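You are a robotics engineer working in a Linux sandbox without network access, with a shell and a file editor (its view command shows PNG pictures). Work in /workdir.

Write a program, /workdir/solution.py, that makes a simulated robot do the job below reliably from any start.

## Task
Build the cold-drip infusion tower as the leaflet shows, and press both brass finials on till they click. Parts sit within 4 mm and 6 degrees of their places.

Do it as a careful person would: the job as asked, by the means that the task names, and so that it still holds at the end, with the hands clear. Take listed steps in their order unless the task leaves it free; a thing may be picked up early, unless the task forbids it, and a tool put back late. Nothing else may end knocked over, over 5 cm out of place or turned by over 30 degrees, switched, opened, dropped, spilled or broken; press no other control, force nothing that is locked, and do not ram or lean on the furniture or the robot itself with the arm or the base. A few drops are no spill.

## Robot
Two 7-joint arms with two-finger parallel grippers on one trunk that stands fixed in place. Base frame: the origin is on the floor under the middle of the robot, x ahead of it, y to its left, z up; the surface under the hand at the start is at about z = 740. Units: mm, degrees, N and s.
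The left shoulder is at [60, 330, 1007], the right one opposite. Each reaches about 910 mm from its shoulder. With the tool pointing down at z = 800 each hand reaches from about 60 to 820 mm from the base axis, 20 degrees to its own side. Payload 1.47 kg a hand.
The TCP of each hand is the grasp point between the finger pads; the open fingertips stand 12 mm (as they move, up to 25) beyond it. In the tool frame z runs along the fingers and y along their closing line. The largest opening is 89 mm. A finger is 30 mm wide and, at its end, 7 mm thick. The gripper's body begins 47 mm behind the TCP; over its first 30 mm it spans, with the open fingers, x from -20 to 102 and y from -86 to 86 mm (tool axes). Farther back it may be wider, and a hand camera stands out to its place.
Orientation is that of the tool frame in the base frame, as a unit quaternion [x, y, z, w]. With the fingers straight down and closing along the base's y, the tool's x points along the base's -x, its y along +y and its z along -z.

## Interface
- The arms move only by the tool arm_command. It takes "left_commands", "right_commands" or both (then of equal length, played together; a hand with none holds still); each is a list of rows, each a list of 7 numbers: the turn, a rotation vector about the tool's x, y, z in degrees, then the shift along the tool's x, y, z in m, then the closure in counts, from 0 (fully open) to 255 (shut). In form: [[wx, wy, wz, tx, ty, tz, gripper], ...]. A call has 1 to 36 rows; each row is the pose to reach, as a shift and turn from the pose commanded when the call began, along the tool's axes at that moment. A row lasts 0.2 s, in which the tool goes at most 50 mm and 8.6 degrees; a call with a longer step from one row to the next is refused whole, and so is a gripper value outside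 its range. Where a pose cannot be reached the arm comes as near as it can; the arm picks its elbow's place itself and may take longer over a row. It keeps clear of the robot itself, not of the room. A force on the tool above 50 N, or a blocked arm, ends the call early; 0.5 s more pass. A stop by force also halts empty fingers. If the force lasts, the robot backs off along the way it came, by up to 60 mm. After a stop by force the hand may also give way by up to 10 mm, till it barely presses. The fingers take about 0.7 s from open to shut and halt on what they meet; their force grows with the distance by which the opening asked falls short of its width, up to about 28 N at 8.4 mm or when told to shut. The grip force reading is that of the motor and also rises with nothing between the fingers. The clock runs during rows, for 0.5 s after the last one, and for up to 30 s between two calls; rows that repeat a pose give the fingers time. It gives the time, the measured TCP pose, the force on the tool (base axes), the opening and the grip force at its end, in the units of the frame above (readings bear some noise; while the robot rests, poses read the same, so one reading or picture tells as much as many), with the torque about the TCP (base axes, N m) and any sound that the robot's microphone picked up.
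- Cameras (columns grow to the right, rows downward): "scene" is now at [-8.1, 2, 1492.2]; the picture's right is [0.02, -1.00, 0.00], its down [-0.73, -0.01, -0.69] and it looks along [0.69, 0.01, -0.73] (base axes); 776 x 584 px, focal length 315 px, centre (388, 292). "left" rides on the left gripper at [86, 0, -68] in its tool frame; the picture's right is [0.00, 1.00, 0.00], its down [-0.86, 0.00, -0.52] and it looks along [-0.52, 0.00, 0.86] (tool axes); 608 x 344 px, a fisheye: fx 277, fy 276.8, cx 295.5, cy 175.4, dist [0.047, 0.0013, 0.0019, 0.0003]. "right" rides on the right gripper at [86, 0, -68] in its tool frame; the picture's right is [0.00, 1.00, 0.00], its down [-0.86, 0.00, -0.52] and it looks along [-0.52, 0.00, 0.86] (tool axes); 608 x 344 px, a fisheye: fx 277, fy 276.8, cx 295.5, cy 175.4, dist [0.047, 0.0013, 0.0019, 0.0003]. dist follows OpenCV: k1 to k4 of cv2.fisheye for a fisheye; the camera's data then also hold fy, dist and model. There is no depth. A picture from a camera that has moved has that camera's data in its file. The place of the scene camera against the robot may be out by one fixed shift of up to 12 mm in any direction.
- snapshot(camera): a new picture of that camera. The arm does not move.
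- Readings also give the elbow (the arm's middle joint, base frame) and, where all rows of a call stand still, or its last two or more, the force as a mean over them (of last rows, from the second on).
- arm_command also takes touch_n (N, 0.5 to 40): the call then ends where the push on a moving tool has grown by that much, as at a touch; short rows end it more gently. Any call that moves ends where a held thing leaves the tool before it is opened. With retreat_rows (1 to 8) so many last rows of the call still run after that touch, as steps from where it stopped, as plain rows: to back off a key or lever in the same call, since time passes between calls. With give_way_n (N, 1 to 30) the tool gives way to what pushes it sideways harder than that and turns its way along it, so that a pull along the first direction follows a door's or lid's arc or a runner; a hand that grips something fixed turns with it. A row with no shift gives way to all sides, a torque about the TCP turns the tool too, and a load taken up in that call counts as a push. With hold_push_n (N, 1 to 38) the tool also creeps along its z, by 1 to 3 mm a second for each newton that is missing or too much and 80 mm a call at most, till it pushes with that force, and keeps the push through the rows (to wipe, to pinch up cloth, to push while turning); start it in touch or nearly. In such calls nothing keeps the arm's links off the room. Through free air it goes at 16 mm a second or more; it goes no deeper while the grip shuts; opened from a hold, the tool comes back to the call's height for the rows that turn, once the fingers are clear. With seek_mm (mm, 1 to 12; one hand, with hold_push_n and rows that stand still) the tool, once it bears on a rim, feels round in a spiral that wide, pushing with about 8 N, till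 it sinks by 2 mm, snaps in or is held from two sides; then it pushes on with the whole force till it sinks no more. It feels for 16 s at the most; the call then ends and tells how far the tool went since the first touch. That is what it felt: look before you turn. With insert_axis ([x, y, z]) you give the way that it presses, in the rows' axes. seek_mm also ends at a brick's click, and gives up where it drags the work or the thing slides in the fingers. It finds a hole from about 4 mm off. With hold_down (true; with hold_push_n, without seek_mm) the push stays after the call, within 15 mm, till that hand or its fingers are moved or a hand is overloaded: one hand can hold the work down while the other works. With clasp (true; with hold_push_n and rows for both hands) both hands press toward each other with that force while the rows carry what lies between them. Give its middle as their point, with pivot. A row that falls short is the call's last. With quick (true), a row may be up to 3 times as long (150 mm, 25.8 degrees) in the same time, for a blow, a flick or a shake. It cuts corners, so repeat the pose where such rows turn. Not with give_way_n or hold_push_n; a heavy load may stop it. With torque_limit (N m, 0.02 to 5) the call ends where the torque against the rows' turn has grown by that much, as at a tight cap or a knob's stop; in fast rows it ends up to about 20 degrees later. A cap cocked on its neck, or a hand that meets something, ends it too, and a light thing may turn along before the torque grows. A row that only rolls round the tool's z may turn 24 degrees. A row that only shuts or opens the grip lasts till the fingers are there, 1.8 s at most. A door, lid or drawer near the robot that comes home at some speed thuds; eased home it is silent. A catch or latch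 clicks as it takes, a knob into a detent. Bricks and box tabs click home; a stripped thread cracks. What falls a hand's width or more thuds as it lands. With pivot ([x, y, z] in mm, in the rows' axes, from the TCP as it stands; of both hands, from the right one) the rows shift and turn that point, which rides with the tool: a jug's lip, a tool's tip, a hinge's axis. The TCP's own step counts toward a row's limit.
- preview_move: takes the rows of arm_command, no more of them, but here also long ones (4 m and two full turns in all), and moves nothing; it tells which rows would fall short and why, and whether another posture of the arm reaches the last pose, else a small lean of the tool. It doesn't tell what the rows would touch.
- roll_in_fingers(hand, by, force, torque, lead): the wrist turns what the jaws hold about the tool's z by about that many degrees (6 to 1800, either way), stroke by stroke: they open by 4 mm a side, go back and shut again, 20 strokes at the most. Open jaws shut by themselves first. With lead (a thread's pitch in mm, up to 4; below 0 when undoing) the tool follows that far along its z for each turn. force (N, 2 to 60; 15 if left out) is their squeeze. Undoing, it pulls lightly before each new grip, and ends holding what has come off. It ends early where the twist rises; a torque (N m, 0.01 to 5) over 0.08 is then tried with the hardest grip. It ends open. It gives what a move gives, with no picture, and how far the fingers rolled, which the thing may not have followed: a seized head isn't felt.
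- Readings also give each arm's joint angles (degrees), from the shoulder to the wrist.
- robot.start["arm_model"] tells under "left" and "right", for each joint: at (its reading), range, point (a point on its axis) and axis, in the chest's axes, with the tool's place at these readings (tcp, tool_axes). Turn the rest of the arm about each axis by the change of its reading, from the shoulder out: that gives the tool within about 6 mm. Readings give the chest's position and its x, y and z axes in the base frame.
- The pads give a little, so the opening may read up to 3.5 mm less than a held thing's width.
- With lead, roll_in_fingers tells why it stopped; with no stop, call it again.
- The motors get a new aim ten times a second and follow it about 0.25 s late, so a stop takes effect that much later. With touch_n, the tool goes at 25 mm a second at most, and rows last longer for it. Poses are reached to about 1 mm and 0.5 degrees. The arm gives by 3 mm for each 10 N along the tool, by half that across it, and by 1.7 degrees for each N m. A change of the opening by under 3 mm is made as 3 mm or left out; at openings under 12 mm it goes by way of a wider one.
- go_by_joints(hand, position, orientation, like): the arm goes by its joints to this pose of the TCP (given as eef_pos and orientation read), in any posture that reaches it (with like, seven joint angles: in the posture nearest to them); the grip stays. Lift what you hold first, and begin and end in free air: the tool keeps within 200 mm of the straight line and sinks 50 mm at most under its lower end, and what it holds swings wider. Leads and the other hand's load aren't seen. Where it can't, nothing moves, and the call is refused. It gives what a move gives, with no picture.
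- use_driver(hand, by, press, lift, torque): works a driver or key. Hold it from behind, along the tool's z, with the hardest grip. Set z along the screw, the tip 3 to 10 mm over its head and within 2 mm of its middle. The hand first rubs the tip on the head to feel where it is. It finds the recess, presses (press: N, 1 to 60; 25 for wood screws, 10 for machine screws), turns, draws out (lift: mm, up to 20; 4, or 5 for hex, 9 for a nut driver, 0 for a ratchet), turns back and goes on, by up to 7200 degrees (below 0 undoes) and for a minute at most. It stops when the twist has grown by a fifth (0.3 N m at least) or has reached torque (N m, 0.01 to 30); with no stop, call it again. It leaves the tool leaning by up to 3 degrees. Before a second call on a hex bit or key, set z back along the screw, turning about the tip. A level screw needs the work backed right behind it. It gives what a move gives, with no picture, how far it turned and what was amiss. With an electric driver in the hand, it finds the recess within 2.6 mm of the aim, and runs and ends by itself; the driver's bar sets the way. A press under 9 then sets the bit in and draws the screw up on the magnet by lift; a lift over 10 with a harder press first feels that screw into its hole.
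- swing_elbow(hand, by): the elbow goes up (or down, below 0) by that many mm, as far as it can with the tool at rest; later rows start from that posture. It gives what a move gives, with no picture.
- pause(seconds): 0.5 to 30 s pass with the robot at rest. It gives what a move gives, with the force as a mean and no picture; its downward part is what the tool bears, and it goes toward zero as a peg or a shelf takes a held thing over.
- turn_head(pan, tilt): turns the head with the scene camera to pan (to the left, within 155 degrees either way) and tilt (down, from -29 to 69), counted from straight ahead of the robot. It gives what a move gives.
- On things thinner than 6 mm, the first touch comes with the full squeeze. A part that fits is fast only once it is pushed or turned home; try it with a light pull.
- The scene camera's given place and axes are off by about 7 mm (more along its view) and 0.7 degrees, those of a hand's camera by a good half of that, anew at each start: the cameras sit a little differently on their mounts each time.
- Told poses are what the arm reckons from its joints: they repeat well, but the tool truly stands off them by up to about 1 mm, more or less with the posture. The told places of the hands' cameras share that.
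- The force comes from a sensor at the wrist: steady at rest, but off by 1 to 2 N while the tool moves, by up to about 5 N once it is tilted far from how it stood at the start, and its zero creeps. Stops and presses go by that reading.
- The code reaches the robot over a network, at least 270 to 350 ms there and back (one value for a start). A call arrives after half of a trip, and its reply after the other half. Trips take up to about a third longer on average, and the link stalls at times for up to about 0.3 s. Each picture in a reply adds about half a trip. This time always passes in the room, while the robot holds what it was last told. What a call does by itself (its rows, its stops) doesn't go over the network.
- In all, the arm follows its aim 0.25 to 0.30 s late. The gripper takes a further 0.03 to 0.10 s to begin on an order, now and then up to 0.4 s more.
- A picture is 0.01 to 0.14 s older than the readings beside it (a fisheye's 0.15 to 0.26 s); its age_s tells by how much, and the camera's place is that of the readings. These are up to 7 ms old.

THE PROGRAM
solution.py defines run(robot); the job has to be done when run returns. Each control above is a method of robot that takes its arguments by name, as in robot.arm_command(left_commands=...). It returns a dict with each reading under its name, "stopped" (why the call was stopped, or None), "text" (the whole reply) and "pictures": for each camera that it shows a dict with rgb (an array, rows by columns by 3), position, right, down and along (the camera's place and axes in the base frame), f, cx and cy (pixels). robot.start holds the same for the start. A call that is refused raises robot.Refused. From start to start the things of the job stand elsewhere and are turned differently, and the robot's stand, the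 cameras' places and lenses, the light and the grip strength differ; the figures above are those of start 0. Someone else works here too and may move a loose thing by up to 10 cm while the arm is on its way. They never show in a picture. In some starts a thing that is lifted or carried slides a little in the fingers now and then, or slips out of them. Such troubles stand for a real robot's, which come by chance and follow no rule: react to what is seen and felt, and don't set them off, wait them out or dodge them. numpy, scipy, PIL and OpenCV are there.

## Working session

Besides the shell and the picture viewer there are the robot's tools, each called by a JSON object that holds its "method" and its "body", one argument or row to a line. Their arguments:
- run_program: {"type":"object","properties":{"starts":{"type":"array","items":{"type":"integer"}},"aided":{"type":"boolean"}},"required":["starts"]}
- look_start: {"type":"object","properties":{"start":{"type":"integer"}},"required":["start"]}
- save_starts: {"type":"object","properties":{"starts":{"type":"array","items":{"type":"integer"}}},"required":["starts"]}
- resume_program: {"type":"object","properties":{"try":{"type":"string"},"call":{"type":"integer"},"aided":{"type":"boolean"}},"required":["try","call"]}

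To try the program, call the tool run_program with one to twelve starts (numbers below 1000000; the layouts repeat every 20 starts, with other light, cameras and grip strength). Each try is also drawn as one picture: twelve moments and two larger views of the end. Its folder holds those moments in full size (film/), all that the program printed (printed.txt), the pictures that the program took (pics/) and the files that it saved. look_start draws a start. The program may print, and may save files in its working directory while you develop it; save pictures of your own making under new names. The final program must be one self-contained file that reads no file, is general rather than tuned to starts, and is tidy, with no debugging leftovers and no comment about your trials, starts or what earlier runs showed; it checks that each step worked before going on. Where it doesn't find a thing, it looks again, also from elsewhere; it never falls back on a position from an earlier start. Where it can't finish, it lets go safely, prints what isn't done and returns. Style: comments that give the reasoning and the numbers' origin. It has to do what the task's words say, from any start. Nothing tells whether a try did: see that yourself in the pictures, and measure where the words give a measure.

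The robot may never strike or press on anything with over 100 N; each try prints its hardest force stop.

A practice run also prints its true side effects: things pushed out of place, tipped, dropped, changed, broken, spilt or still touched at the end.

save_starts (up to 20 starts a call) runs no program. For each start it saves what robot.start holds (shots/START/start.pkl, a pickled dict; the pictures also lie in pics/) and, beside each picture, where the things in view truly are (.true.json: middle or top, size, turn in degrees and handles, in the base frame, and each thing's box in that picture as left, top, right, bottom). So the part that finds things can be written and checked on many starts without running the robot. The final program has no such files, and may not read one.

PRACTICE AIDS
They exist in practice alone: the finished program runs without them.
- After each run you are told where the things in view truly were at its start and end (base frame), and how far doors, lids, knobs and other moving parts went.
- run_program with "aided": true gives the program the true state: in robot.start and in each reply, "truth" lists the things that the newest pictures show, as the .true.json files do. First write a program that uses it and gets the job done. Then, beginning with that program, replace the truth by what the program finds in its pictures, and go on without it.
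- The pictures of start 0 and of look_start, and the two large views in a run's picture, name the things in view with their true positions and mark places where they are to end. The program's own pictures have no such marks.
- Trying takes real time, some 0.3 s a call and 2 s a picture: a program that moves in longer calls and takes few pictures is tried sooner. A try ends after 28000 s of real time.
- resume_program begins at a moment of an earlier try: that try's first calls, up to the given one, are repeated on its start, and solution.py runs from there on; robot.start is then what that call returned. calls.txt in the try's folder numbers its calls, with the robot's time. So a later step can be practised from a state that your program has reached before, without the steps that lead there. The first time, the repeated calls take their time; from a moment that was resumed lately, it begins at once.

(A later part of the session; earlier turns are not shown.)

```bash
cd /workdir && cat src/f_plan.py src/g_scene.py
```

```text
# ------------------------------------------------------------------ planning

ROOMY = 25.0  # clearance that a move through free air should have, and beyond which none is measured
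BACK_OFF = 60.0  # how far behind a grasp, along the fingers, the hand stops to look
# The robot's mast and the two columns under its shoulders, as the hand cameras show them.
TRUNK = np.vstack([ring(radius, z, 15)[0] + [x, y, 0]
                   for x, y, radius, top in ((-85, 0, 35, 1560), (60, 330, 80, 1090), (60, -330, 80, 1090))
                   for z in np.arange(TABLE, top, 15)])
# A resting arm is folded back over its own column, out of the other's way.
REST = np.array([-22.0, -56, 10, 112, 0, 122, 0])


class Room:
    """All that one arm must keep clear of."""

    def __init__(self, arm, other, posture, points, wall):
        self.arm, self.wall, self.tree = arm, wall, cKDTree(np.vstack([points, TRUNK]))
        self.other = self.bulk(other, posture)

    @staticmethod
    def bulk(arm, joints):
        """Centres and radii of the spheres of an arm's links, with a few for its whole hand and its shoulder."""
        centres, radii = arm.link_spheres(joints)
        tool, pivots, _ = arm.forward(joints)
        hand = apply(tool, np.array([[0, 0, -20.0], [40, 0, -90], [0, 0, -170]]))
        return np.concatenate([centres, hand, pivots[:, 1:2]], 1), np.append(radii, [70, 85, 60, 120])

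    def gaps(self, centres, radii):
        """The least gap between each set of spheres and the things, or the wall."""
        gaps = np.minimum(self.wall - centres[..., 1] - radii, ROOMY)
        for group in (radii < 12, radii >= 12):
            if group.any():
                far = self.tree.query(centres[:, group], distance_upper_bound=radii[group].max() + ROOMY)[0]
                gaps[:, group] = np.minimum(gaps[:, group], far - radii[group])
        return gaps.min(1)

    def hand_gaps(self, poses, spheres):
        """Clearance at each tool pose. Only fingers may come close to the table."""
        centres, radii = apply(poses, spheres[:, :3]), spheres[:, 3]
        return np.minimum(self.gaps(centres, radii), (centres[..., 2] - radii - TABLE)[:, radii >= 12].min(1))

    def arm_gaps(self, joints):
        """Clearance of the links at each posture. The robot wants 30 mm more between its arms."""
        centres, radii = self.bulk(self.arm, joints)
        apart = norm(centres[:, :, None] - self.other[0]) - radii[:, None] - self.other[1] - 30
        centres, radii = self.arm.link_spheres(joints)
        return np.min([self.gaps(centres, radii), apart.min((1, 2)), (centres[..., 2] - radii - TABLE).min(1)], axis=0)

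    def stops(self, start, goal):
        """Postures that may serve as stops on the way between two."""
        arm, stops = self.arm, []
        # Each end and the middle, raised and drawn in towards the shoulder.
        moves = [(40, 0), (90, 0), (160, 0), (30, 70), (110, 90), (220, 60), (320, 80), (60, 160), (190, 170)]
        for joints in (start, (start + goal) / 2, goal):
            pose = arm.forward(joints)[0][0]
            inward = unit((arm.pivots[0] - pose[:3, 3]) * [1, 1, 0])
            stops += list(arm.solve(np.array([shift(up * Z + back * inward) @ pose for up, back in moves]), joints)[0])
        # The arm folded back or held high, where the wrist can turn freely.
        wrists = [start[4:], goal[4:], [0, 70, start[6]], [0, 70, goal[6]]]
        return np.array(stops + [[j1, j2, goal[2], j4, *wrist] for j1 in (start[0], goal[0])
                                 for j2, j4 in ((-40, 120), (-15, 80)) for wrist in wrists])

    def route(self, goal, spheres):
        """Postures that lead to the goal posture, with these spheres riding on the tool."""
        arm = self.arm

        def gaps(joints):
            tools = arm.forward(joints)[0]
            above = (apply(tools, spheres[:, :3])[..., 2] - spheres[:, 3]).min(1) - TABLE
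            return np.min([self.hand_gaps(tools, spheres), self.arm_gaps(joints), above], axis=0), tools[:, :3, 3]

        def shortfall(a, b):
            found, points = gaps(np.linspace(a, b, int(abs(a - b).max() / 1.5) + 3))
            # The ends may be tight, but the way has to open out from them.
            away = norm(points[:, None] - end_points)
            wanted = np.minimum(end_gaps + away, np.maximum(end_gaps, 0) + 0.2 * away).min(1) - 2
            return max(np.max(np.minimum(wanted, ROOMY - 5) - found), 0)

        end_gaps, end_points = gaps(np.array([arm.joints, goal]))
        stops = self.stops(arm.joints, goal)
        stops = np.vstack([arm.joints, goal, stops[gaps(stops)[0] > min(*end_gaps, 10)]])
        # A leg costs its largest turn, and 30 for the stop. It is checked only once the
        # cheapest way uses it; each millimetre of clearance that it lacks then costs 60 more.
        costs, lacks = abs(stops[:, None] - stops).max(2) + 30, {}
        while True:
            onward, way = dijkstra(costs, indices=1, return_predecessors=True)[1], [0]
            while way[-1] != 1:
                way.append(onward[way[-1]])
            fresh = [leg for leg in itertools.pairwise(way) if leg not in lacks]
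            if not fresh:
                break
            for a, b in fresh:
                lacks[a, b] = lacks[b, a] = shortfall(stops[a], stops[b])
                costs[a, b] = costs[b, a] = costs[a, b] + 60 * lacks[a, b]
        print("    route", arm.name, len(way) - 1, "short", [round(float(lacks[leg]), 1) for leg in itertools.pairwise(way)], "ends", end_gaps, "tried", len(lacks) // 2) if len(lacks) > 12 else 0  # dev
        if max(lacks[leg] for leg in itertools.pairwise(way)) > 10:
            raise Trouble(f"the {arm.name} arm has no clear way")
        return stops[way[1:]]


class Hold:
    """How a kind of part is held.

    The pads close on `width` at `height` above its foot, `depth` from the fingertips,
    and the fingers stay above `ledge`, where it is wider or sits in something. They
    open by `slack` to let it go.
    """

    def __init__(self, width, height, depth, ledge=-np.inf, slack=9.0):
        self.width, self.height, self.depth, self.ledge = width, height, depth, ledge
        self.approach, self.release = min(width + 20, 89), min(width + slack, 89)

    def shallowness(self, grasp):
        """How much too near to the pads' edges the part is gripped; a slide would lose it."""
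        x, _, z = apply(inverse(grasp), self.height * Z)[0]
        return round(max(self.depth - (fingertip(self.width) - z), abs(x) - 5, 0), 1)

    def grasp(self, pose, yaw, tilt):
        """The tool's pose in the part's own frame, for a part that rests at `pose`."""
        tip, grasps = fingertip(self.width), []
        corners = np.array([[15, 0, tip], [-15, 0, tip]])
        # Leaning fingers reach lowest with one corner, so they may do better off their middle.
        for aside in (0, 4, -4, 8, -8):
            grasp = tool_pose(self.height * Z, yaw, tilt) @ shift([aside, 0, self.depth - tip])
            grasp = shift(max(self.ledge - apply(grasp, corners)[:, 2].min(), 0) * Z) @ grasp
            grasps.append(shift(max(TABLE + 1.5 - apply(pose @ grasp, corners)[:, 2].min(), 0) * pose[2, :3]) @ grasp)
        return min(grasps, key=self.shallowness)


# The filter is let go in the chamber's 48 mm mouth, where fingers opened any wider would wedge.
HOLDS = {
    FLASK: Hold(56, 24, 12, 10), LONG_POST: Hold(22, 131, 18, 30), SHORT_POST: Hold(22, 62, 18, 20),
    SHELF: Hold(76, 6, 4, 2.5), CHAMBER: Hold(52, 88, 10, 78), FILTER: Hold(14, 83.5, 6, 77.5, slack=4.5),
    FINIAL: Hold(23, 21.8, 10, 3), RESERVOIR: Hold(51, 72, 14, 55), LID: Hold(19, 23, 9, 14)}
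# The usual place to hold is on the table once a part has been turned over.
OVERTURNED = {FLASK: Hold(56, 20, 12), CHAMBER: Hold(52, 40, 14), RESERVOIR: Hold(61, 50, 14), LID: Hold(55, 9.5, 8, 7.5)}


def hold_for(thing):
    return {**HOLDS, **(OVERTURNED if thing.lean > 125 else {})}[thing.shape]


def grasp_angles(thing):
    """The (yaw, tilt) pairs, in the part's own frame, that are worth trying."""
    if thing.shape.flat:
        # Across the ring, no farther round than keeps the fingers off the shelf's arms.
        return [(end + yaw, tilt) for end in (0, 180) for yaw in (0, 15, -15, 30, -30) for tilt in (0, 15, 30, -15, -30)]
    if thing.lean < 20:
        angles = itertools.product(range(0, 360, 15), (0, 10, 20, 30, 42, 70, -15, -30))
    elif thing.lean > 160:
        angles = itertools.product(range(0, 360, 15), (180, 165, 150, 135, 120, -165, -150, -135, -120))
    else:
        # A part that lies is taken with the jaws closing level and the hand leaning 60 degrees at most.
        down = np.degrees(np.arctan2(-thing.pose[2, 1], -thing.pose[2, 0]))
        angles = [(down + 90 - 90 * side, side * tilt) for side in (1, -1) for tilt in range(0, 181, 5)
                  if abs(tilt - thing.lean) < 61]
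    # The camera looks at the pads 46 degrees off the fingers; along that line a finial's ball hides its socket.
    return [(yaw, tilt) for yaw, tilt in angles if thing.shape is not FINIAL or abs(tilt - 46) > 21]


def strain(joints):
    """A cost for postures near the planning bounds, where corrections have little play."""
    margin = np.delete(np.minimum(joints - Arm.LOW, Arm.HIGH - joints), 2, axis=-1)
    return np.sum(np.maximum(20 - margin, 0) + 12 * np.maximum(6 - margin, 0), axis=-1)


def rate_moves(room, chains, width):
    """First postures and costs for chains of tool poses that are joined by straight moves.

    The cost is infinite for a chain that is out of reach or would touch something.
    """
    arm, spheres = room.arm, hand_spheres(width)
    joints, fine = arm.solve(chains[:, 0])
    postures, gaps = [joints], np.full(len(chains), ROOMY)
    for before, after in itertools.pairwise(np.swapaxes(chains, 0, 1)):
        joints = postures[-1].copy()
        if fine.any():
            joints[fine], reached = arm.solve(after[fine], joints[fine])
            fine[fine] = reached & (abs(joints - postures[-1])[fine].max(1) < 35)
        for share in (0, 0.25, 0.5, 0.75, 1) if fine.any() else ():
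            gaps[fine] = np.minimum(gaps[fine], room.hand_gaps(before[fine] + share * (after - before)[fine], spheres))
        postures.append(joints)
    for joints in postures if fine.any() else ():
        gaps[fine] = np.minimum(gaps[fine], room.arm_gaps(joints[fine]) - 5)
    cost = strain(np.array(postures)).max(0) + 300 / np.maximum(gaps, 2) + 200 * np.maximum(2 - gaps, 0)
    cost += 0.1 * abs(postures[0][:, [4, 6]]).sum(1)
    cost += sum(80 * (abs(postures[0] - doubt).max(1) < 20) for doubt in arm.doubts)
    return postures[0], np.where(fine & (gaps > 0), cost, np.inf)


# ------------------------------------------------------------------ the tower and the table

class Seat:
    """Where one part belongs: on these seats' parts, `along` from their middle.

    `height` is that of its foot above the table, and `entry` the height at which
    it first meets the tower on its way down.
    """

    snug = True

    def __init__(self, shape, height=0.0, entry=0.0, on=(), along=0.0):
        self.shape, self.height, self.depth, self.on, self.along = shape, height, entry - height, on, along
        self.part, self.filled = None, False  # what is in it, and whether anything ever was
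        self.checked = False  # whether that has been seen to sit well
        self.unclicked, self.presses = False, 0  # for a finial

    @property
    def pose(self):
        """It goes where the tops of the parts under it truly are: the posts have some play."""
        tops = np.array([seat.part.top for seat in self.on])
        line = tops[0] - tops[1] if len(tops) == 2 else self.on[0].part.pose[:3, 0]
        return (shift([*tops[:, :2].mean(0), TABLE + self.height])
                @ turn(np.degrees(np.arctan2(line[1], line[0])) * Z) @ shift(self.along * X))

    @property
    def pending(self):
        """Whether it needs work. Three hard presses without a click are not bettered by a fourth."""
        return not self.part or self.unclicked and self.presses < 3


class Spot:
    """A place off the tower to set a part down: the bare table, or a holder at most 20 mm deep."""

    depth, on, along = 20.0, (), 0.0

    def __init__(self, shape, pose):
        self.shape, self.pose = shape, pose
        self.snug = apply(pose, shape.skin)[:, 2].min() > TABLE + 8


def leaflet():
    """The leaflet's eleven steps. A finial rests 2 mm above the shelf until it is pressed."""
    ends = (POST_PITCH, -POST_PITCH)
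    base = Seat(BASE)
    flask = Seat(FLASK, 17, 26, [base])
    long_posts = [Seat(LONG_POST, 10, 26, [base], end) for end in ends]
    lower = Seat(SHELF, 148, 175, long_posts)
    chamber = Seat(CHAMBER, 88, 160, [lower])
    strainer = Seat(FILTER, 106, 184, [chamber])
    short_posts = [Seat(SHORT_POST, 160, 175, [lower], end) for end in ends]
    upper = Seat(SHELF, 232, 255, short_posts)
    finials = [Seat(FINIAL, 246, 255, [upper], end) for end in ends]
    reservoir = Seat(RESERVOIR, 196.7, 244, [upper])
    lid = Seat(LID, 279, 286, [reservoir])
    return [base, flask, *long_posts, lower, chamber, strainer, *short_posts, upper, *finials, reservoir, lid]


class Scene:
    """What is believed to be where: the tower, the loose parts, and all else."""

    def __init__(self):
        self.seats, self.loose = leaflet(), []
        self.clutter, self.wall = np.empty((0, 3)), np.inf
        self.outline = None  # round the parts as they were laid out; within it there is surely table
        self.phantoms = []  # matches from afar that proved false from close by

    @property
    def base(self):
        return self.seats[0].part

    def tower(self):
        return [seat.part for seat in self.seats if seat.part]

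    def empty_seats(self):
        return [seat for seat in self.seats if not seat.part]

    def things(self, *but):
        return [thing for thing in self.tower() + self.loose if thing.pose is not None and thing not in but]

    def points(self, *but):
        return np.vstack([self.clutter, *(thing.skin for thing in self.things(*but))])

    def foreseen(self, shape):
        """The scene as it will be when the turn of this kind of part has come."""
        future = copy.copy(self)
        future.seats = leaflet()
        future.seats[0].part = self.base
        for seat in itertools.takewhile(lambda seat: seat.shape is not shape, future.seats[1:]):
            seat.part = Thing(seat.shape, seat.pose)
        future.loose = [part for part in self.loose if any(seat.shape is part.shape for seat in future.empty_seats())]
        return future

    def spots(self, part, poses=None):
        """Ways to set a part down at the roomiest places on the table: a list for each place."""
        poses = poses or part.shape.resting_poses()[bool(part.shape.racked)::3]
        places = np.mgrid[340:720:20, -360:380:20].reshape(2, -1).T
        room = cKDTree(self.points(part)[:, :2]).query(places)[0] - part.shape.size
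        inside = [cv2.pointPolygonTest(self.outline, place.tolist(), True) for place in places]
        room = np.minimum(room, np.add(inside, 50))
        while room.max() > 20:
            place = places[room.argmax()]
            room[norm(places - place) < 80] = 0
            yield [Spot(part.shape, shift([*place, 0]) @ pose) for pose in poses]

    def move_tower(self, pose):
        """Puts the base at this pose; all that stands on it goes along."""
        move = pose @ inverse(self.base.pose)
        for thing in self.tower():
            thing.pose = move @ thing.pose

    def find_base(self, sweeps):
        """Finds the base. The first time, when it is bare, it serves to calibrate each camera."""
        views = sum(sweeps, [])
        for _, base in Volume(views).candidates(BASE, [], 5, astray=False):
            shares = []
            for own in sweeps:
                if not self.base:
                    own[0].camera.correction = np.eye(4)
                for reach in (10, 4):
                    share = fit(base, own, [0, 0, 8, 10, 10, 0], reach=reach, calibrate=not self.base)
                shares.append(share)
            print("  base", shares, dev_err(base))  # dev
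            if min(shares) > (0.3 if self.base else 0.5):
                break
        else:
            raise Trouble("the tower's base is not to be seen")
        if self.base:
            # Its two ends are alike, so the nearer heading is kept.
            self.move_tower(base.pose @ turn(180 * Z * (base.pose[:3, 0] @ self.base.pose[:3, 0] < 0)))
            self.follow_base(views)
        else:
            self.seats[0].part = base

    def follow_base(self, views):
        """The base is not fixed to the table, and may be nudged."""
        base = Thing(BASE, self.base.pose)
        share = fit(base, views, [0, 0, 1, 1.5, 1.5, 0], self.things(self.base), reach=3)
        print("   base", round(share, 2), dev_err(base))  # dev
        if share > 0.5:
            self.move_tower(base.pose)

    def measure_seat(self, seat, view):
        """Measures the parts that carry a seat."""
        self.follow_base([view])
        for under in seat.on:
            part = Thing(under.shape, under.part.pose)
            if len(view.model_edges(part, self.things(under.part))[0]) < (70 if part.shape.flat else 20):
                continue  # so few edges would let it drift
            # A plate's height is known, but the camera's is not quite, which from a low sight would look like a shift.
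            spread = [0, 0, 0.5, 0.8, 0.8, 1] if part.shape.flat else [0.5, 0.5, 0, 1, 1, 0]
            share = fit(part, [view], spread, self.things(under.part), frame=shift(part.pose[:3, 3]), reach=4)
            print("   on", part.shape.name, round(share, 2), dev_err(part))  # dev
            if share < CHANCE:
                raise Trouble(f"the {part.shape.name} does not show where it stood")
            # Seen through a held glass it shows poorly; then the earlier measure is the better one.
            if share > 0.8 * plain(part):
                under.part.pose = shift((under.part.pose - part.pose)[2, 3] * Z) @ part.pose

    def check_vessels(self, view):
        """Makes sure that nothing has left the inside of the tower, as long as that is open from above."""
        gone = []
        for seat in self.seats if any(seat.shape is SHELF for seat in self.empty_seats()) else ():
            if seat.part and seat.shape in (FLASK, CHAMBER, FILTER):
                part, others = Thing(seat.shape, seat.part.pose), self.things(seat.part)
                shown = len(view.model_edges(part, others)[0]) > 60  # fewer edges tell nothing
                print("   vessel", part.shape.name, round(fit(Thing(seat.shape, seat.part.pose), [view], np.ones(6), others, reach=3), 2)) if shown else 0  # dev
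                if shown and fit(part, [view], np.ones(6), others, reach=3) < CHANCE + 0.05:
                    seat.checked = False
                    gone.append(part.shape.name)
        if gone:
            raise Trouble(f"the {gone[0]} is no longer in its place")

    def sits(self, seat, views):
        """Whether the pictures show the seat's part within the task's 4 mm and 6 degrees of it."""
        part = Thing(seat.shape, seat.pose)
        share = fit(part, views, [2, 2, 2, 1.5, 1.5, 1.5], self.things(seat.part), reach=4)
        print("   set", seat.shape.name, round(share, 2), np.concatenate(difference(seat.pose, part.pose)), dev_err(part))  # dev
        if seat.shape is CHAMBER and share < 0.32:
            return False  # the empty ring alone shows over a quarter of its edges
        if seat.checked:
            # It only has to be there still. Should the tower have come to lean, what it carries has gone along.
            if share > plain(part):
                seat.part.pose = part.pose
            return share > 0.6 * plain(part)
        seat.part.pose = seat.pose
        off = (part.centre - seat.part.centre) * [1, 1, 0.6]  # from above, heights are measured worse
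        return share > (0.35 if len(views) == 1 else 0.8 * plain(part)) and norm(off) < 4 and part.lean < 6

    def check_tower(self, views):
        """Finds which of the parts that were put on the tower are there."""
        shown = set()
        for seat, following in zip(self.seats[1:], [*self.seats[2:], None]):
            if seat.filled:
                seat.part = seat.part or Thing(seat.shape, seat.pose)
                # Once built in, the flask and the filter show little from afar; `check_vessels` watches them.
                if seat.shape in (FLASK, FILTER) and following.filled and seat.checked or self.sits(seat, views):
                    shown.add(seat)
        for seat in reversed(self.seats[1:]):
            seat.checked = seat in shown
            if seat.checked:
                shown.update(seat.on)  # what carries it must be there too
            else:
                seat.part = None

    def weighed(self, belief, thing):
        """A belief, halved for each time that the match proved false, and far from where parts were laid out."""
        ghosts = sum(thing.shape is ghost.shape and thing.overlaps(ghost) for ghost in self.phantoms)
        outside = 0 if self.outline is None else -cv2.pointPolygonTest(self.outline, thing.centre[:2].tolist(), True)
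        return belief / 2 ** (ghosts + ramp(outside, 80, 160))

    def perched(self, seat, views):
        """Ways in which a part may be caught askew on its seat, as (belief, thing)."""
        poses = [seat.pose @ shift(up * Z + seat.shape.centre) @ turn(yaw * Z) @ turn(tilt * Y) @ turn(-yaw * Z)
                 for up in (5, seat.depth / 2, seat.depth) for tilt in (8, 22) for yaw in range(0, 360, 60)]
        things = [Thing(seat.shape, pose @ shift(-seat.shape.centre), astray=True) for pose in poses]
        views = sorted(views, key=lambda view: norm(view.eye - things[0].centre))[:6]
        return [(fit(thing, views, resting_spread(thing), self.things(), reach=4) ** 2, thing) for thing in things]

    def find_parts(self, views):
        """Finds a loose part for each empty seat. The plainest come first, and rule out false matches."""
        volume, self.loose = Volume(views), []
        for shape in (SHELF, LONG_POST, SHORT_POST, LID, FINIAL, FILTER, CHAMBER, RESERVOIR, FLASK):
            seats = [seat for seat in self.empty_seats() if seat.shape is shape]
            found = [pair for seat in seats if seat.filled and all(under.part for under in seat.on)
                     for pair in self.perched(seat, views)]
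            good, searches = 0.15 if shape.glassy else 0.27, list(ROUNDS)  # what the real parts score at the least
            for _ in seats:
                found = [pair for pair in found if not any(map(pair[1].overlaps, self.loose))]
                while searches and max((belief for belief, _ in found), default=0) < good:
                    found += [(self.weighed(*pair), pair[1]) for pair in search(shape, volume, self.things(), *searches.pop(0))]
                belief, thing = max(found, key=lambda pair: pair[0], default=(0, None))
                print("  survey", shape.name, [round(float(b), 2) for b in sorted([b for b, _ in found])[::-1][:3]], searches, thing and dev_err(thing))  # dev
                if belief > good / 3:
                    self.loose.append(thing)

    def update(self, sweeps):
        """Brings all up to date from each hand's sweep of pictures over the table."""
        views = sum(sweeps, [])
        self.loose = []
        self.find_base(sweeps)
        self.check_tower(views)
        self.find_parts(views)
        if self.outline is None:
            self.outline = cv2.convexHull(np.float32([thing.centre[:2] for thing in self.things()]))
        pairs = [(a, b) for sweep in sweeps for a, b in itertools.pairwise(sweep) if norm(a.eye - b.eye) < 90]
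        self.clutter = find_clutter(pairs, views, self.things())
        self.wall = find_wall([view for view in views if view.eye[1] > 200]) - 4
```

```bash
cd /workdir && sed -n 1,260p src/h_job.py
```

```text
# ------------------------------------------------------------------ the job

# Costs of plans: an easy one has a deep grip and room to spare; beyond the tight
# one the fingers would pass within a millimetre or two of something.
EASY, TIGHT = 200, 300
MOST_TROUBLES = 12
MOST_TROUBLES = 6  # dev


def survey_poses(side):
    """Tool poses that look over the table from above all that stands on it.

    The first two and the last three are 80 mm apart, for stereo. They face many ways,
    which is what shows how the camera sits.
    """
    return [tool_pose([400, 70 * side, 1090], -170 * side, -12), tool_pose([400, -10 * side, 1090], -170 * side, -12),
            tool_pose([560, 60 * side, 1080], -90 * side, 10), tool_pose([520, 120 * side, 1080], 50 * side),
            *(tool_pose([x, y * side, 1070], 0, 30) for x, y in ((560, 220), (560, 300), (480, 300)))]


def pick_chain(tool):
    """Tool poses to look from, to grasp at, and to lift to: out of any holder."""
    return [tool @ shift(-BACK_OFF * Z), tool, shift(45 * Z) @ tool]


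def place_chain(seat, spin, grip):
    """Tool poses to look from, to enter from, to let go at, and to draw back to."""
    tool = seat.pose @ turn(spin * Z) @ inverse(grip)
    over = shift((seat.depth + 5) * Z) @ tool
    # From a little way back the part does not hide its seat from the camera.
    return [shift(18 * Z + 30 * unit(np.cross(tool[:3, 1], Z))) @ over, over, tool, tool @ shift(-BACK_OFF * Z)]


def plan_place(room, seat, hold, grip):
    """The best cost, spin about the part's own axis, and first posture for a part held like this."""
    spins = (0, 180) if seat.shape.flat else range(0, 360, 15)
    chains = np.array([place_chain(seat, spin, grip) for spin in spins])
    postures, costs = rate_moves(room, chains, hold.release)
    # A level hand that reaches across the tower has its middle behind the camera.
    costs += 1.5 * np.maximum(chains[:, 0, :3, 2] @ seat.pose[:3, 0] * seat.along - 20, 0)
    return costs.min(), spins[costs.argmin()], postures[costs.argmin()]


Plan = namedtuple("Plan", "cost arm part angles posture goal")


def plan_pick(room, goal, part):
    """The best plan for this room's arm to bring a part to a seat or a spot."""
    hold, angles = hold_for(part), grasp_angles(part)
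    grasps = np.array([hold.grasp(part.pose, *pair) for pair in angles])
    postures, costs = rate_moves(room, np.array([pick_chain(part.pose @ grasp) for grasp in grasps]), hold.approach)
    spheres = hand_spheres(hold.approach)
    costs[(part.shape.depth(apply(grasps, spheres[:, :3])) + spheres[:, 3]).max(1) > 0] = np.inf
    placing = {}
    for k in np.flatnonzero(np.isfinite(costs)):
        yaw, tilt = angles[k]
        key = (yaw if part.shape.flat else 0, tilt)
        if key not in placing:
            # With the camera far under the hand, it sees the seat too flatly and comes near the tower.
            blind = tilt < -45 and isinstance(goal, Seat)
            placing[key] = np.inf if blind else plan_place(room, goal, hold, inverse(grasps[k]))[0]
        # Upright hands grip and see best.
        lean = sum(angle((pose @ grasps[k])[:3, 2], -Z) for pose in (part.pose, goal.pose)) + (20 if tilt < 0 else 0)
        shallow = hold.shallowness(grasps[k])
        costs[k] += placing[key] + 0.4 * lean + 20 * shallow
        costs[k] += 300 * (not part.shape.flat) * max(3.5 - hold.depth + shallow, 0)  # a round thing is squeezed out
        costs[k] += 50 * (part.shape.glassy and abs(tilt - 46) < 12)  # it would be seen from its open end
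    return Plan(costs.min(), room.arm, part, angles[costs.argmin()], postures[costs.argmin()], goal)


class Builder:
    # Where to try next when a part will not go in, in mm along and across the camera's
    # sight. The chamfers catch about 2 mm, and the pictures tell least along the sight.
    NUDGES = [(0, 0), (0, 0), (2, 0), (-2, 0), (0, 2), (0, -2), (3.5, 0), (-3.5, 0)]

    def __init__(self, robot):
        self.robot, self.scene = robot, Scene()
        self.arms = [Arm(robot, name) for name in SIDE]
        self.cameras = {name: Camera() for name in SIDE}
        self.surveys = 0
        self.origin = None  # the spot from which the held part was taken
        self.foreseen = []  # the finials whose later way has been thought through

    # ---- looking and moving

    def other(self, arm):
        return self.arms[arm is self.arms[0]]

    def room(self, arm):
        other = self.other(arm)
        return Room(arm, other, other.joints, self.scene.points(arm.load), self.scene.wall)

    def planned_room(self, arm, scene, part):
        """The room for handling a part, once the other arm rests."""
        other = self.other(arm)
        return Room(arm, other, REST, scene.points(part), scene.wall)

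    def look(self, arm):
        if arm.load:
            arm.load.pose = arm.pose @ arm.grip
        picture = self.robot.snapshot(camera=arm.name)["pictures"][arm.name]
        return View(picture, self.cameras[arm.name], arm.pose, arm.width)

    def travel(self, arm, joints, pose=None):
        """Goes through free air to a posture, with whatever the hand holds."""
        spheres = hand_spheres(arm.width)
        if arm.load:
            load = apply(arm.grip, arm.load.shape.skin[thin_out(arm.load.shape.skin, 10)])
            spheres = np.vstack([spheres, np.column_stack([load, np.full(len(load), 2)])])
        arm.doubts.append(joints)
        *stops, _ = self.room(arm).route(joints, spheres)
        for stop in stops:
            arm.swing(stop)
        arm.swing(joints, pose)
        arm.doubts.pop()

    def rest(self, arm):
        if abs(arm.joints - REST).max() > 5:
            self.travel(arm, REST)

    def sweep(self, arm):
        """Pictures of the table from this hand; each new survey takes them from other places."""
        top = self.scene.points()[:, 2].max(initial=0) if self.scene.base else 0
        aside = 45 * turn(137 * self.surveys * Z)[:3, 0] * (self.surveys > 0)
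        views = []
        self.rest(self.other(arm))
        for pose in survey_poses(SIDE[arm.name]):
            pose = shift(aside + np.clip(top - 1010, 0, 40) * Z) @ pose
            posture, reached = arm.solve(pose[None])
            if reached[0] and self.room(arm).arm_gaps(posture)[0] > 5:
                self.travel(arm, posture[0], pose)
                views.append(self.look(arm))
        learn_cast(views)
        return views

    def survey(self):
        for arm in self.arms:
            if arm.closure:
                self.rest(arm)
                arm.set_width(89)
        sweeps = [self.sweep(arm) for arm in self.arms]
        self.surveys += 1
        self.scene.update(sweeps)

    # ---- taking a part

    def best_plan(self, scene, goal, parts):
        plans = [plan_pick(self.planned_room(arm, scene, part), goal, part) for part in parts for arm in self.arms]
        return min(plans, key=lambda plan: plan.cost)

    def detour(self, scene, direct):
        """A plan that sets the part down where its way in this scene is easier; else the direct one."""
        part, best = direct.part, (direct.cost, direct)
        before = part.pose
        for spots in itertools.islice(self.scene.spots(part), 8):
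            for spot in spots:
                part.pose = spot.pose
                onward = self.best_plan(scene, direct.goal, [part]).cost
                part.pose = before
                if onward < best[0] - 20:
                    # The harder of the two ways counts, and a little more for there being two.
                    plan = self.best_plan(self.scene, spot, [part])
                    best = min(best, (max(onward, plan.cost) + 20, plan), key=lambda pair: pair[0])
            if best[0] < EASY:
                break
        print("SPOT", direct.cost, best[0], best[1].goal.pose[:3, 2:].T)  # dev
        return best[1]

    def make_way(self, direct):
        """A plan that takes away a loose part which hems in the wanted one; else the direct plan."""
        wanted = direct.part.centre
        near = [part for part in self.scene.loose if part.pose is not None and 0 < norm(part.centre - wanted) < 130]
        for part in sorted(near, key=lambda part: norm(part.centre - wanted)):
            standing = shift(part.centre * [-1, -1, 0]) @ part.pose
            for spot, in itertools.islice(self.scene.spots(part, [standing]), 6):
                if not spot.snug and norm(spot.pose[:3, 3] - wanted) > 160:
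                    plan = self.best_plan(self.scene, spot, [part])
                    if plan.cost < TIGHT:
                        return plan
        return direct

    def plan_ahead(self):
        """A plan to move a finial that the tower would shut in, if there is one."""
        future = self.scene.foreseen(FINIAL)
        for part in future.loose:
            if part.shape is FINIAL and len(self.foreseen) < 2 and part not in self.foreseen:
                self.foreseen.append(part)
                plan = self.best_plan(future, future.empty_seats()[0], [part])
                plan = self.detour(future, plan) if plan.cost > EASY else plan
                if isinstance(plan.goal, Spot):
                    return plan
        return None

    def plan(self, seat):
        parts = [part for part in self.scene.loose if part.shape is seat.shape and part.pose is not None]
        if not parts:
            raise Trouble(f"no {seat.shape.name} is to be seen")
        plan = self.best_plan(self.scene, seat, parts)
        if plan.cost > TIGHT:
            plan = self.detour(self.scene, plan)
        if plan.cost > TIGHT:
            plan = self.make_way(plan)
        if not np.isfinite(plan.cost):
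            self.scene.phantoms.append(Thing(seat.shape, plan.part.pose))
            raise Trouble(f"no grasp brings the {seat.shape.name} to its place")
        return plan

    def pick(self, plan):
        """Picks up the plan's part; False if it lies elsewhere than was thought, so that a new plan is needed."""
        _, arm, part, angles, posture, _ = plan
        print("PICK", part.shape.name, arm.name, np.round(plan.cost), np.round(angles), posture.round(), "call", _DEV["n"])  # dev
        hold, before = hold_for(part), Thing(part.shape, part.pose)
        tool = part.pose @ hold.grasp(part.pose, *angles)
        self.rest(self.other(arm))
        arm.set_width(hold.approach)
        self.travel(arm, posture, pick_chain(tool)[0])
        view = self.look(arm)
        share = locate(part, view, self.scene.things(part), self.scene.clutter)
        print("   look", round(share, 2), "moved", part.centre - before.centre, part.astray, dev_err(part))  # dev
        if share < 0.8 * plain(part, view):
            self.scene.phantoms.append(before)
            raise Trouble(f"the {part.shape.name} is not where it was seen")
        self.scene.clutter = self.scene.clutter[part.depth(self.scene.clutter) < -6]  # its own edges, if it was wrongly posed
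        spin, move = difference(tool, part.pose @ hold.grasp(part.pose, *angles))
        return norm(move) < 6 and norm(spin) < 10 and self.grasp(arm, part, angles)

    def grasp(self, arm, part, angles):
        """Goes in from where the hand has looked, and lifts the part; False if it has been moved."""
        hold, start = hold_for(part), arm.pose
        arm.doubts.append(arm.joints)
        touched = arm.line(part.pose @ hold.grasp(part.pose, *angles), step=5, touch_n=5)
        seen, view = Thing(part.shape, part.pose), self.look(arm)
        spread = np.minimum(resting_spread(part), [2, 2, 2, 1.5, 1.5, 1.5])
        share = fit(seen, [view], spread, self.scene.things(part), reach=6)
        print("   near", round(share, 2), "moved", seen.centre - part.centre, dev_err(seen), touched)  # dev
        if touched or share < 0.7 * plain(part, view):
            arm.line(start)
            if touched:
                raise Trouble(f"something is in the way of the {part.shape.name}")
            return False
        part.pose = seen.pose
        tool = part.pose @ hold.grasp(part.pose, *angles)
        if norm(tool[:3, 3] - arm.pose[:3, 3]) > 2:
            arm.line(tool, step=2, touch_n=5)
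        arm.set_width(0)
        print("   grip", arm.width, np.concatenate(difference(tool, arm.pose)))  # dev
        if abs(arm.width - hold.width) > 4:
            arm.set_width(hold.approach)
            arm.line(start)
            raise Trouble(f"the fingers did not close on the {part.shape.name}")
        arm.doubts.pop()
        # The jaws centre the part between them and square it to their pads.
        grip = inverse(arm.pose) @ part.pose
        pivot = apply(grip, hold.height * Z)[0]
        square = turn(np.degrees(np.cross(grip[:3, 2], grip[:3, 2] * [1, 0, 1])))
        arm.load, arm.hold, arm.pulled, arm.bumped = part, hold, unit(-arm.pose[2, :3] * [1, 0, 1]), False
        arm.grip = shift(pivot * [1, 0, 1]) @ square @ shift(-pivot) @ grip
        self.origin = None if part.astray else Spot(part.shape, part.pose)
```

```bash
cd /workdir && sed -n 261,490p src/h_job.py; cat src/z_dev.py
```

```text
        return self.lift(arm)

    def lift(self, arm):
        """Lifts what has been gripped. If it slides far, it is put back, to be gripped anew."""
        part, low, rested, grip, width = arm.load, arm.pose, arm.load.pose, arm.grip, arm.width
        arm.line(pick_chain(low)[2], step=10)
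        self.measure_load(arm)
        slid = norm(apply(arm.grip, arm.hold.height * Z) - apply(grip, arm.hold.height * Z))[0]
        part.slides += slid > 6 or abs(arm.width - width) > 2.5
        if slid <= 6 and abs(arm.width - width) <= 2.5 or part.slides > 2:
            return True
        print("   SLID", round(slid, 1), arm.width, width)  # dev
        arm.line(low, step=2, touch_n=4)
        part.pose, arm.load = rested, None
        arm.set_width(arm.hold.approach)
        arm.line(arm.pose @ shift(-BACK_OFF * Z))
        return False

    # ---- setting it down

    def measure_load(self, arm):
        """Finds how the part sits in the fingers; returns the picture, and how well it showed there."""
        view, part = self.look(arm), arm.load
        pads = arm.pose @ shift(apply(arm.grip, arm.hold.height * Z)[0] * [1, 0, 1])
        before = dev_err(part)  # dev
        play = part.shape.height - arm.hold.height + arm.hold.depth
        share = find_slide(part, view, pads, arm.pulled, play, arm.bumped)
        print("   held", round(share, 2), np.concatenate(difference(pads, part.pose @ inverse(arm.grip) @ inverse(view.tool) @ pads)), "before", before, "after", dev_err(part))  # dev
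        arm.grip = inverse(arm.pose) @ part.pose
        return view, share

    def hover(self, arm, seat):
        """Brings the part near its seat and measures both; returns the spin with which it goes in."""
        for _ in range(4):
            cost, spin, posture = plan_place(self.room(arm), seat, arm.hold, arm.grip)
            print("PLACE", np.round(cost), spin, posture.round(), "call", _DEV["n"])  # dev
            if not np.isfinite(cost):
                break
            self.travel(arm, posture, place_chain(seat, spin, arm.grip)[0])
            view, share = self.measure_load(arm)
            if seat.on:
                if share < CHANCE:
                    raise Trouble(f"it does not show how the {seat.shape.name} sits in the fingers")
                self.scene.measure_seat(seat, view)
                self.scene.check_vessels(view)
            turned, move = difference(arm.pose, place_chain(seat, spin, arm.grip)[0])
            if norm(turned) < 5 and norm(move) < 12:
                return spin
        raise Trouble(f"the {seat.shape.name} can't be brought to its place as it is held")

    def lower(self, arm, seat):
        """Lowers the part by feel till it rests on its seat, trying round about if it is caught."""
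        allowed = min(seat.depth / 2, 6)  # a part that is caught on the rim stands twice as high
        for attempt, nudge in enumerate(self.NUDGES):
            spin = self.hover(arm, seat)
            _, over, seated, _ = place_chain(seat, spin, arm.grip)
            sight = unit(np.cross(Z, seated[:3, 1]))
            nudged = shift(nudge[0] * sight + nudge[1] * seated[:3, 1])
            arm.line(nudged @ over, step=10)
            print("   over", nudge, (arm.pose @ arm.grip - nudged @ over @ arm.grip)[:3, 3], dev_tip(self, arm, seat))  # dev
            # Slowly where it enters and where it lands, since a stop takes a quarter second.
            heights = [seat.depth + 5]
            while heights[-1] > -5:
                slow = not 6 < heights[-1] < seat.depth - 3
                heights.append(heights[-1] - (1.3 if slow else min(4.5, heights[-1] - 5)))
            touched = arm.command([shift(height * Z) @ nudged @ seated for height in heights[1:]], touch_n=5)
            short = arm.pose[2, 3] - seated[2, 3]
            print("   down", round(short, 1), touched, arm.read("force"), arm.width, dev_text(arm))  # dev
            if not seat.snug:
                return
            if short > allowed or not touched:
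                # It may have slid in the fingers and be home all the same.
                self.measure_load(arm)
                short = arm.load.pose[2, 3] - seat.pose[2, 3]
                print("   short", round(short, 1))  # dev
            if short < allowed and angle((arm.pose @ arm.grip)[:3, 2], seat.pose[:3, 2]) < 5:
                return
            arm.line(shift((over[2, 3] - arm.pose[2, 3] + 15) * Z) @ arm.pose, step=5)
            if attempt == 0:
                arm.doubts.append(arm.joints)  # from another side, the pictures err in another way
        arm.doubts.append(arm.joints)
        raise Trouble(f"the {seat.shape.name} does not go into its place")

    def place(self, arm, seat):
        part, clicks = arm.load, arm.clicks
        self.lower(arm, seat)
        part.pose, part.astray, arm.load = seat.pose, False, None
        if seat.on:
            self.scene.loose.remove(part)
            seat.part, seat.filled = part, True
            seat.unclicked, seat.presses = part.shape is FINIAL and arm.clicks == clicks, 0
        arm.set_width(arm.hold.release)
        if part.lean > 45:
            self.robot.pause(seconds=2)  # the fingers, barely open, keep it from rolling away
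        arm.line(arm.pose @ shift(-BACK_OFF * Z))
        if not seat.on:
            locate(part, self.look(arm), self.scene.things(part), self.scene.clutter)
            print("   put", part.centre - apply(seat.pose, part.shape.centre)[0], dev_err(part))  # dev
            return
        seat.checked = self.scene.sits(seat, [self.look(arm)])
        if not seat.checked:
            raise Trouble(f"the {part.shape.name} does not seem to sit in its place")

    def press(self, seat):
        """Presses a finial down with the shut fingertips until it clicks."""
        finial = seat.part

        def tool(yaw, tilt):
            # A hand that has to lean to reach so far presses with the lower edge of its tips.
            return tool_pose(finial.top, yaw, tilt) @ shift([15 * (tilt > 0), 0, -fingertip(0)])

        angles = np.array(list(itertools.product(range(0, 360, 15), range(0, 61, 15))))
        chains = np.array([[shift(40 * Z) @ tool(*pair), tool(*pair)] for pair in angles])
        plans = []
        for arm in self.arms:
            postures, costs = rate_moves(self.planned_room(arm, self.scene, finial), chains, 60)
            k = np.argmin(costs + angles[:, 1])
            plans.append((costs[k] + angles[k, 1], angles[k], postures[k], arm))
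        cost, pair, posture, arm = min(plans, key=lambda plan: plan[0])
        print("PRESS", arm.name, np.round(cost), pair, posture.round(), "call", _DEV["n"])  # dev
        if not np.isfinite(cost):
            raise Trouble("no hand reaches the top of the finial")
        self.rest(self.other(arm))
        arm.set_width(60)  # to see between the fingers
        self.travel(arm, posture, shift(40 * Z) @ tool(*pair))
        view = self.look(arm)
        self.scene.measure_seat(seat, view)
        finial.pose = seat.pose
        share = fit(finial, [view], [0, 0, 0, 1, 1, 0.5], self.scene.things(finial), reach=4)
        print("   finial", round(share, 2), dev_err(finial))  # dev
        if share < 0.6 * plain(finial):
            raise Trouble("the finial is not on its pin")
        arm.set_width(0)
        arm.line(shift(6 * Z) @ tool(*pair), step=10)
        idle, clicks = arm.read("force")[2], arm.clicks
        arm.line(shift(-6 * Z) @ tool(*pair), step=1, touch_n=3)
        start, pushed = arm.pose, np.zeros(3)
        seat.presses += 1
        try:
            for _ in range(25):
                force, drift = arm.read("force")[2] - idle, (arm.pose - start)[:3, 3]
                print("   push", round(force, 1), drift, dev_text(arm))  # dev
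                # Push fits take 45 N at most; the finial has only 2 mm to go.
                if arm.clicks > clicks or force > 45 or norm(drift) > 6:
                    break
                # The arm gives by 3 mm or more for 10 N, and sideways too, which would tip the tower.
                step = -drift * [1, 1, 0] - np.clip(0.3 * (48 - force), 1, 4) * Z
                arm.command([shift(step) @ arm.pose] * 3)
                pushed += step
        finally:
            seat.unclicked = arm.clicks == clicks
            arm.line(shift(-pushed * (not arm.reading["stopped"])) @ arm.pose, step=5)
            arm.line(shift(40 * Z) @ arm.pose)
        if seat.unclicked:
            arm.doubts.append(posture)
            raise Trouble("the finial did not click")

    # ---- all of it

    def let_go(self):
        """Sets down what a hand holds: where it came from, on a free spot, or just as it hangs in the fingers."""
        for arm in self.arms:
            if arm.load:
                room, part = self.room(arm), arm.load
                hanging = tool_pose([0, 0, 0], 0) @ arm.grip
                lowest = min(apply(hanging, part.shape.skin)[:, 2].min(), -fingertip(arm.width))
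                spots = itertools.chain([self.origin] if self.origin else [], *self.scene.spots(part),
                                        *self.scene.spots(part, [shift((TABLE - lowest) * Z) @ hanging]))
                spot = next((spot for spot in spots if plan_place(room, spot, arm.hold, arm.grip)[0] < TIGHT), None)
                self.origin = None  # it gets one attempt only
                if not spot:
                    raise Trouble(f"there is nowhere to set the {part.shape.name} down")
                self.place(arm, spot)

    def work_on(self, seat):
        """Takes one step towards getting this seat done."""
        if seat.part:
            self.press(seat)
        else:
            # The posts are the first parts to stand in the hands' way.
            plan = seat.shape is LONG_POST and self.plan_ahead() or self.plan(seat)
            if self.pick(plan):
                self.place(plan.arm, plan.goal)

    def build(self):
        """Works through the leaflet. After any trouble it frees its hands and surveys anew."""
        troubles, sure = 0, False
        for _ in range(60):  # fifteen steps do if all goes well
            dev_checkpoint(self, sure)  # dev
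            try:
                if not sure:
                    self.let_go()
                    self.survey()
                    sure = True
                seat = next((seat for seat in self.scene.seats if seat.pending), None)
                if seat is None:
                    return
                self.work_on(seat)
                for arm in self.arms:
                    arm.doubts.clear()
            except (Trouble, self.robot.Refused, ValueError, cv2.error) as trouble:  # the last two: a useless picture
                print(f"Trouble: {trouble}.")
                print(_tb.format_exc()) if isinstance(trouble, (ValueError, cv2.error)) else 0  # dev
                troubles, sure = troubles + 1, False
                if troubles == MOST_TROUBLES:
                    return

    def finish(self):
        """Leaves the hands empty and clear, and tells what isn't done."""
        for step in (self.let_go, *(lambda arm=arm: self.rest(arm) for arm in self.arms)):
            try:
                step()
            except (Trouble, self.robot.Refused) as trouble:
                print(f"Trouble: {trouble}.")
        missing = [seat.shape.name + (" (not clicked)" if seat.part else "") for seat in self.scene.seats
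                   if not seat.part or seat.unclicked]
        print("Not done: " + ", ".join(missing) + "." if missing else "The tower is built.")


def run(robot):
    builder = Builder(robot)
    try:
        builder.build()
    finally:
        builder.finish()


# ---- development harness (not part of the final file)
import pickle as _pk, traceback as _tb, time as _tm
class _Log:
    def __init__(s, robot):
        s._r = robot; s.start = robot.start; s.Refused = robot.Refused; s.calls = []; s.truth = {}
    def __getattr__(s, name):
        def call(**kw):
            try:
                out = getattr(s._r, name)(**kw)
            except s._r.Refused as e:
                s.calls.append((name, kw, 'REFUSED ' + str(e))); print('  [refused]', name, e); raise
            o = dict(out); o['pictures'] = {c: {k: v for k, v in p.items() if k != 'rgb'} for c, p in out.get('pictures', {}).items()}
            s.calls.append((name, kw, o)); _DEV['n'] = len(s.calls)
            for t in out.get('truth') or []: _DEV['truth'].append(dict(t, n=len(s.calls)))
            return out
        return call
_DEV = {'n': 0, 'truth': []}
_print = print; _out = open('dev.txt', 'w', buffering=1)
def print(*a, **k):
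    _print(*a, **k, file=_out)
    if str(a[0]).startswith(('Trouble', 'Not done', 'The tower', 'Traceback', 'calls')): _print(*a, **k)
_NAMES = {'base': 'tower base', 'finial': 'brass finial'}
def dev_err(th):
    """estimate minus truth (newest picture that shows such a thing near)"""
    if th.pose is None: return 'LOST'
    c = [t for t in _DEV['truth'] if t['name'] == _NAMES.get(th.shape.name, th.shape.name)]
    if not c: return ''
    near = [t for t in c if norm(th.centre - t['centre']) < 30]
    t = max(near, key=lambda t: t['n']) if near else min(c, key=lambda t: norm(th.centre - t['centre']))
    s = f"err{(th.centre - t['centre']).round(1)} lean {th.lean:.1f}/{t['tilt']}"
    if th.shape.flat: s += f" dyaw {(np.degrees(np.arctan2(th.pose[1, 0], th.pose[0, 0])) - t['yaw'] + 90) % 180 - 90:.1f}"
    return s + ('' if t['n'] >= _DEV['n'] - 1 else ' (old)')
def dev_text(arm):
    return [l for l in arm.reading['text'].split('\n') if not l.startswith(('left_', 'right_', 'chest', 'head', 'clock', 'stops so', 'left joints', 'right joints')) and 'changed by as much' not in l]
def dev_tip(b, arm, seat):
    return ''
import os as _os
class _P(_pk.Pickler):
    def persistent_id(s, o):
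        if isinstance(o, _Log): return 'robot'
        if isinstance(o, (Shape, type)):
            for k, v in globals().items():
                if v is o and (isinstance(o, Shape) or o.__module__ == Shape.__module__): return k
class _U(_pk.Unpickler):
    def persistent_load(s, k): return s.robot if k == 'robot' else globals()[k]
def dev_checkpoint(b, sure):
    keep = [a.reading for a in b.arms]
    for a in b.arms: a.reading = None
    _P(open(f'ck_{_DEV["n"] + _DEV.get("base", 0):04d}.pkl', 'wb')).dump((b, sure))
    for a, r in zip(b.arms, keep): a.reading = r
_run = run
def run(robot):
    np.set_printoptions(precision=1, suppress=True, linewidth=200)
    log = _Log(robot); t = _tm.process_time()
    try:
        if robot.start['clock'] > 1:
            f = open('/workdir/resume.txt').read().strip(); u = _U(open(f, 'rb')); u.robot = log; b, sure = u.load()
            _DEV['base'] = int(f[-8:-4])
            for a in b.arms: a.reading = robot.start
            if sure:
                real = b.survey
                def once(): del b.survey
                b.survey = once; ck = dev_checkpoint
                globals()['dev_checkpoint'] = lambda b, s: ck(b, s) if 'survey' not in b.__dict__ else 0
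            if 'experiment' in globals(): experiment(b)
            else: b.build(); b.finish()
        else:
            _run(log)
    except Exception:
        print(_tb.format_exc())
    finally:
        st = {k: v for k, v in robot.start.items() if k != 'pictures'}
        _pk.dump((st, log.calls), open('log.pkl', 'wb'))
        print('calls', len(log.calls), 'cpu', round(_tm.process_time() - t))
```

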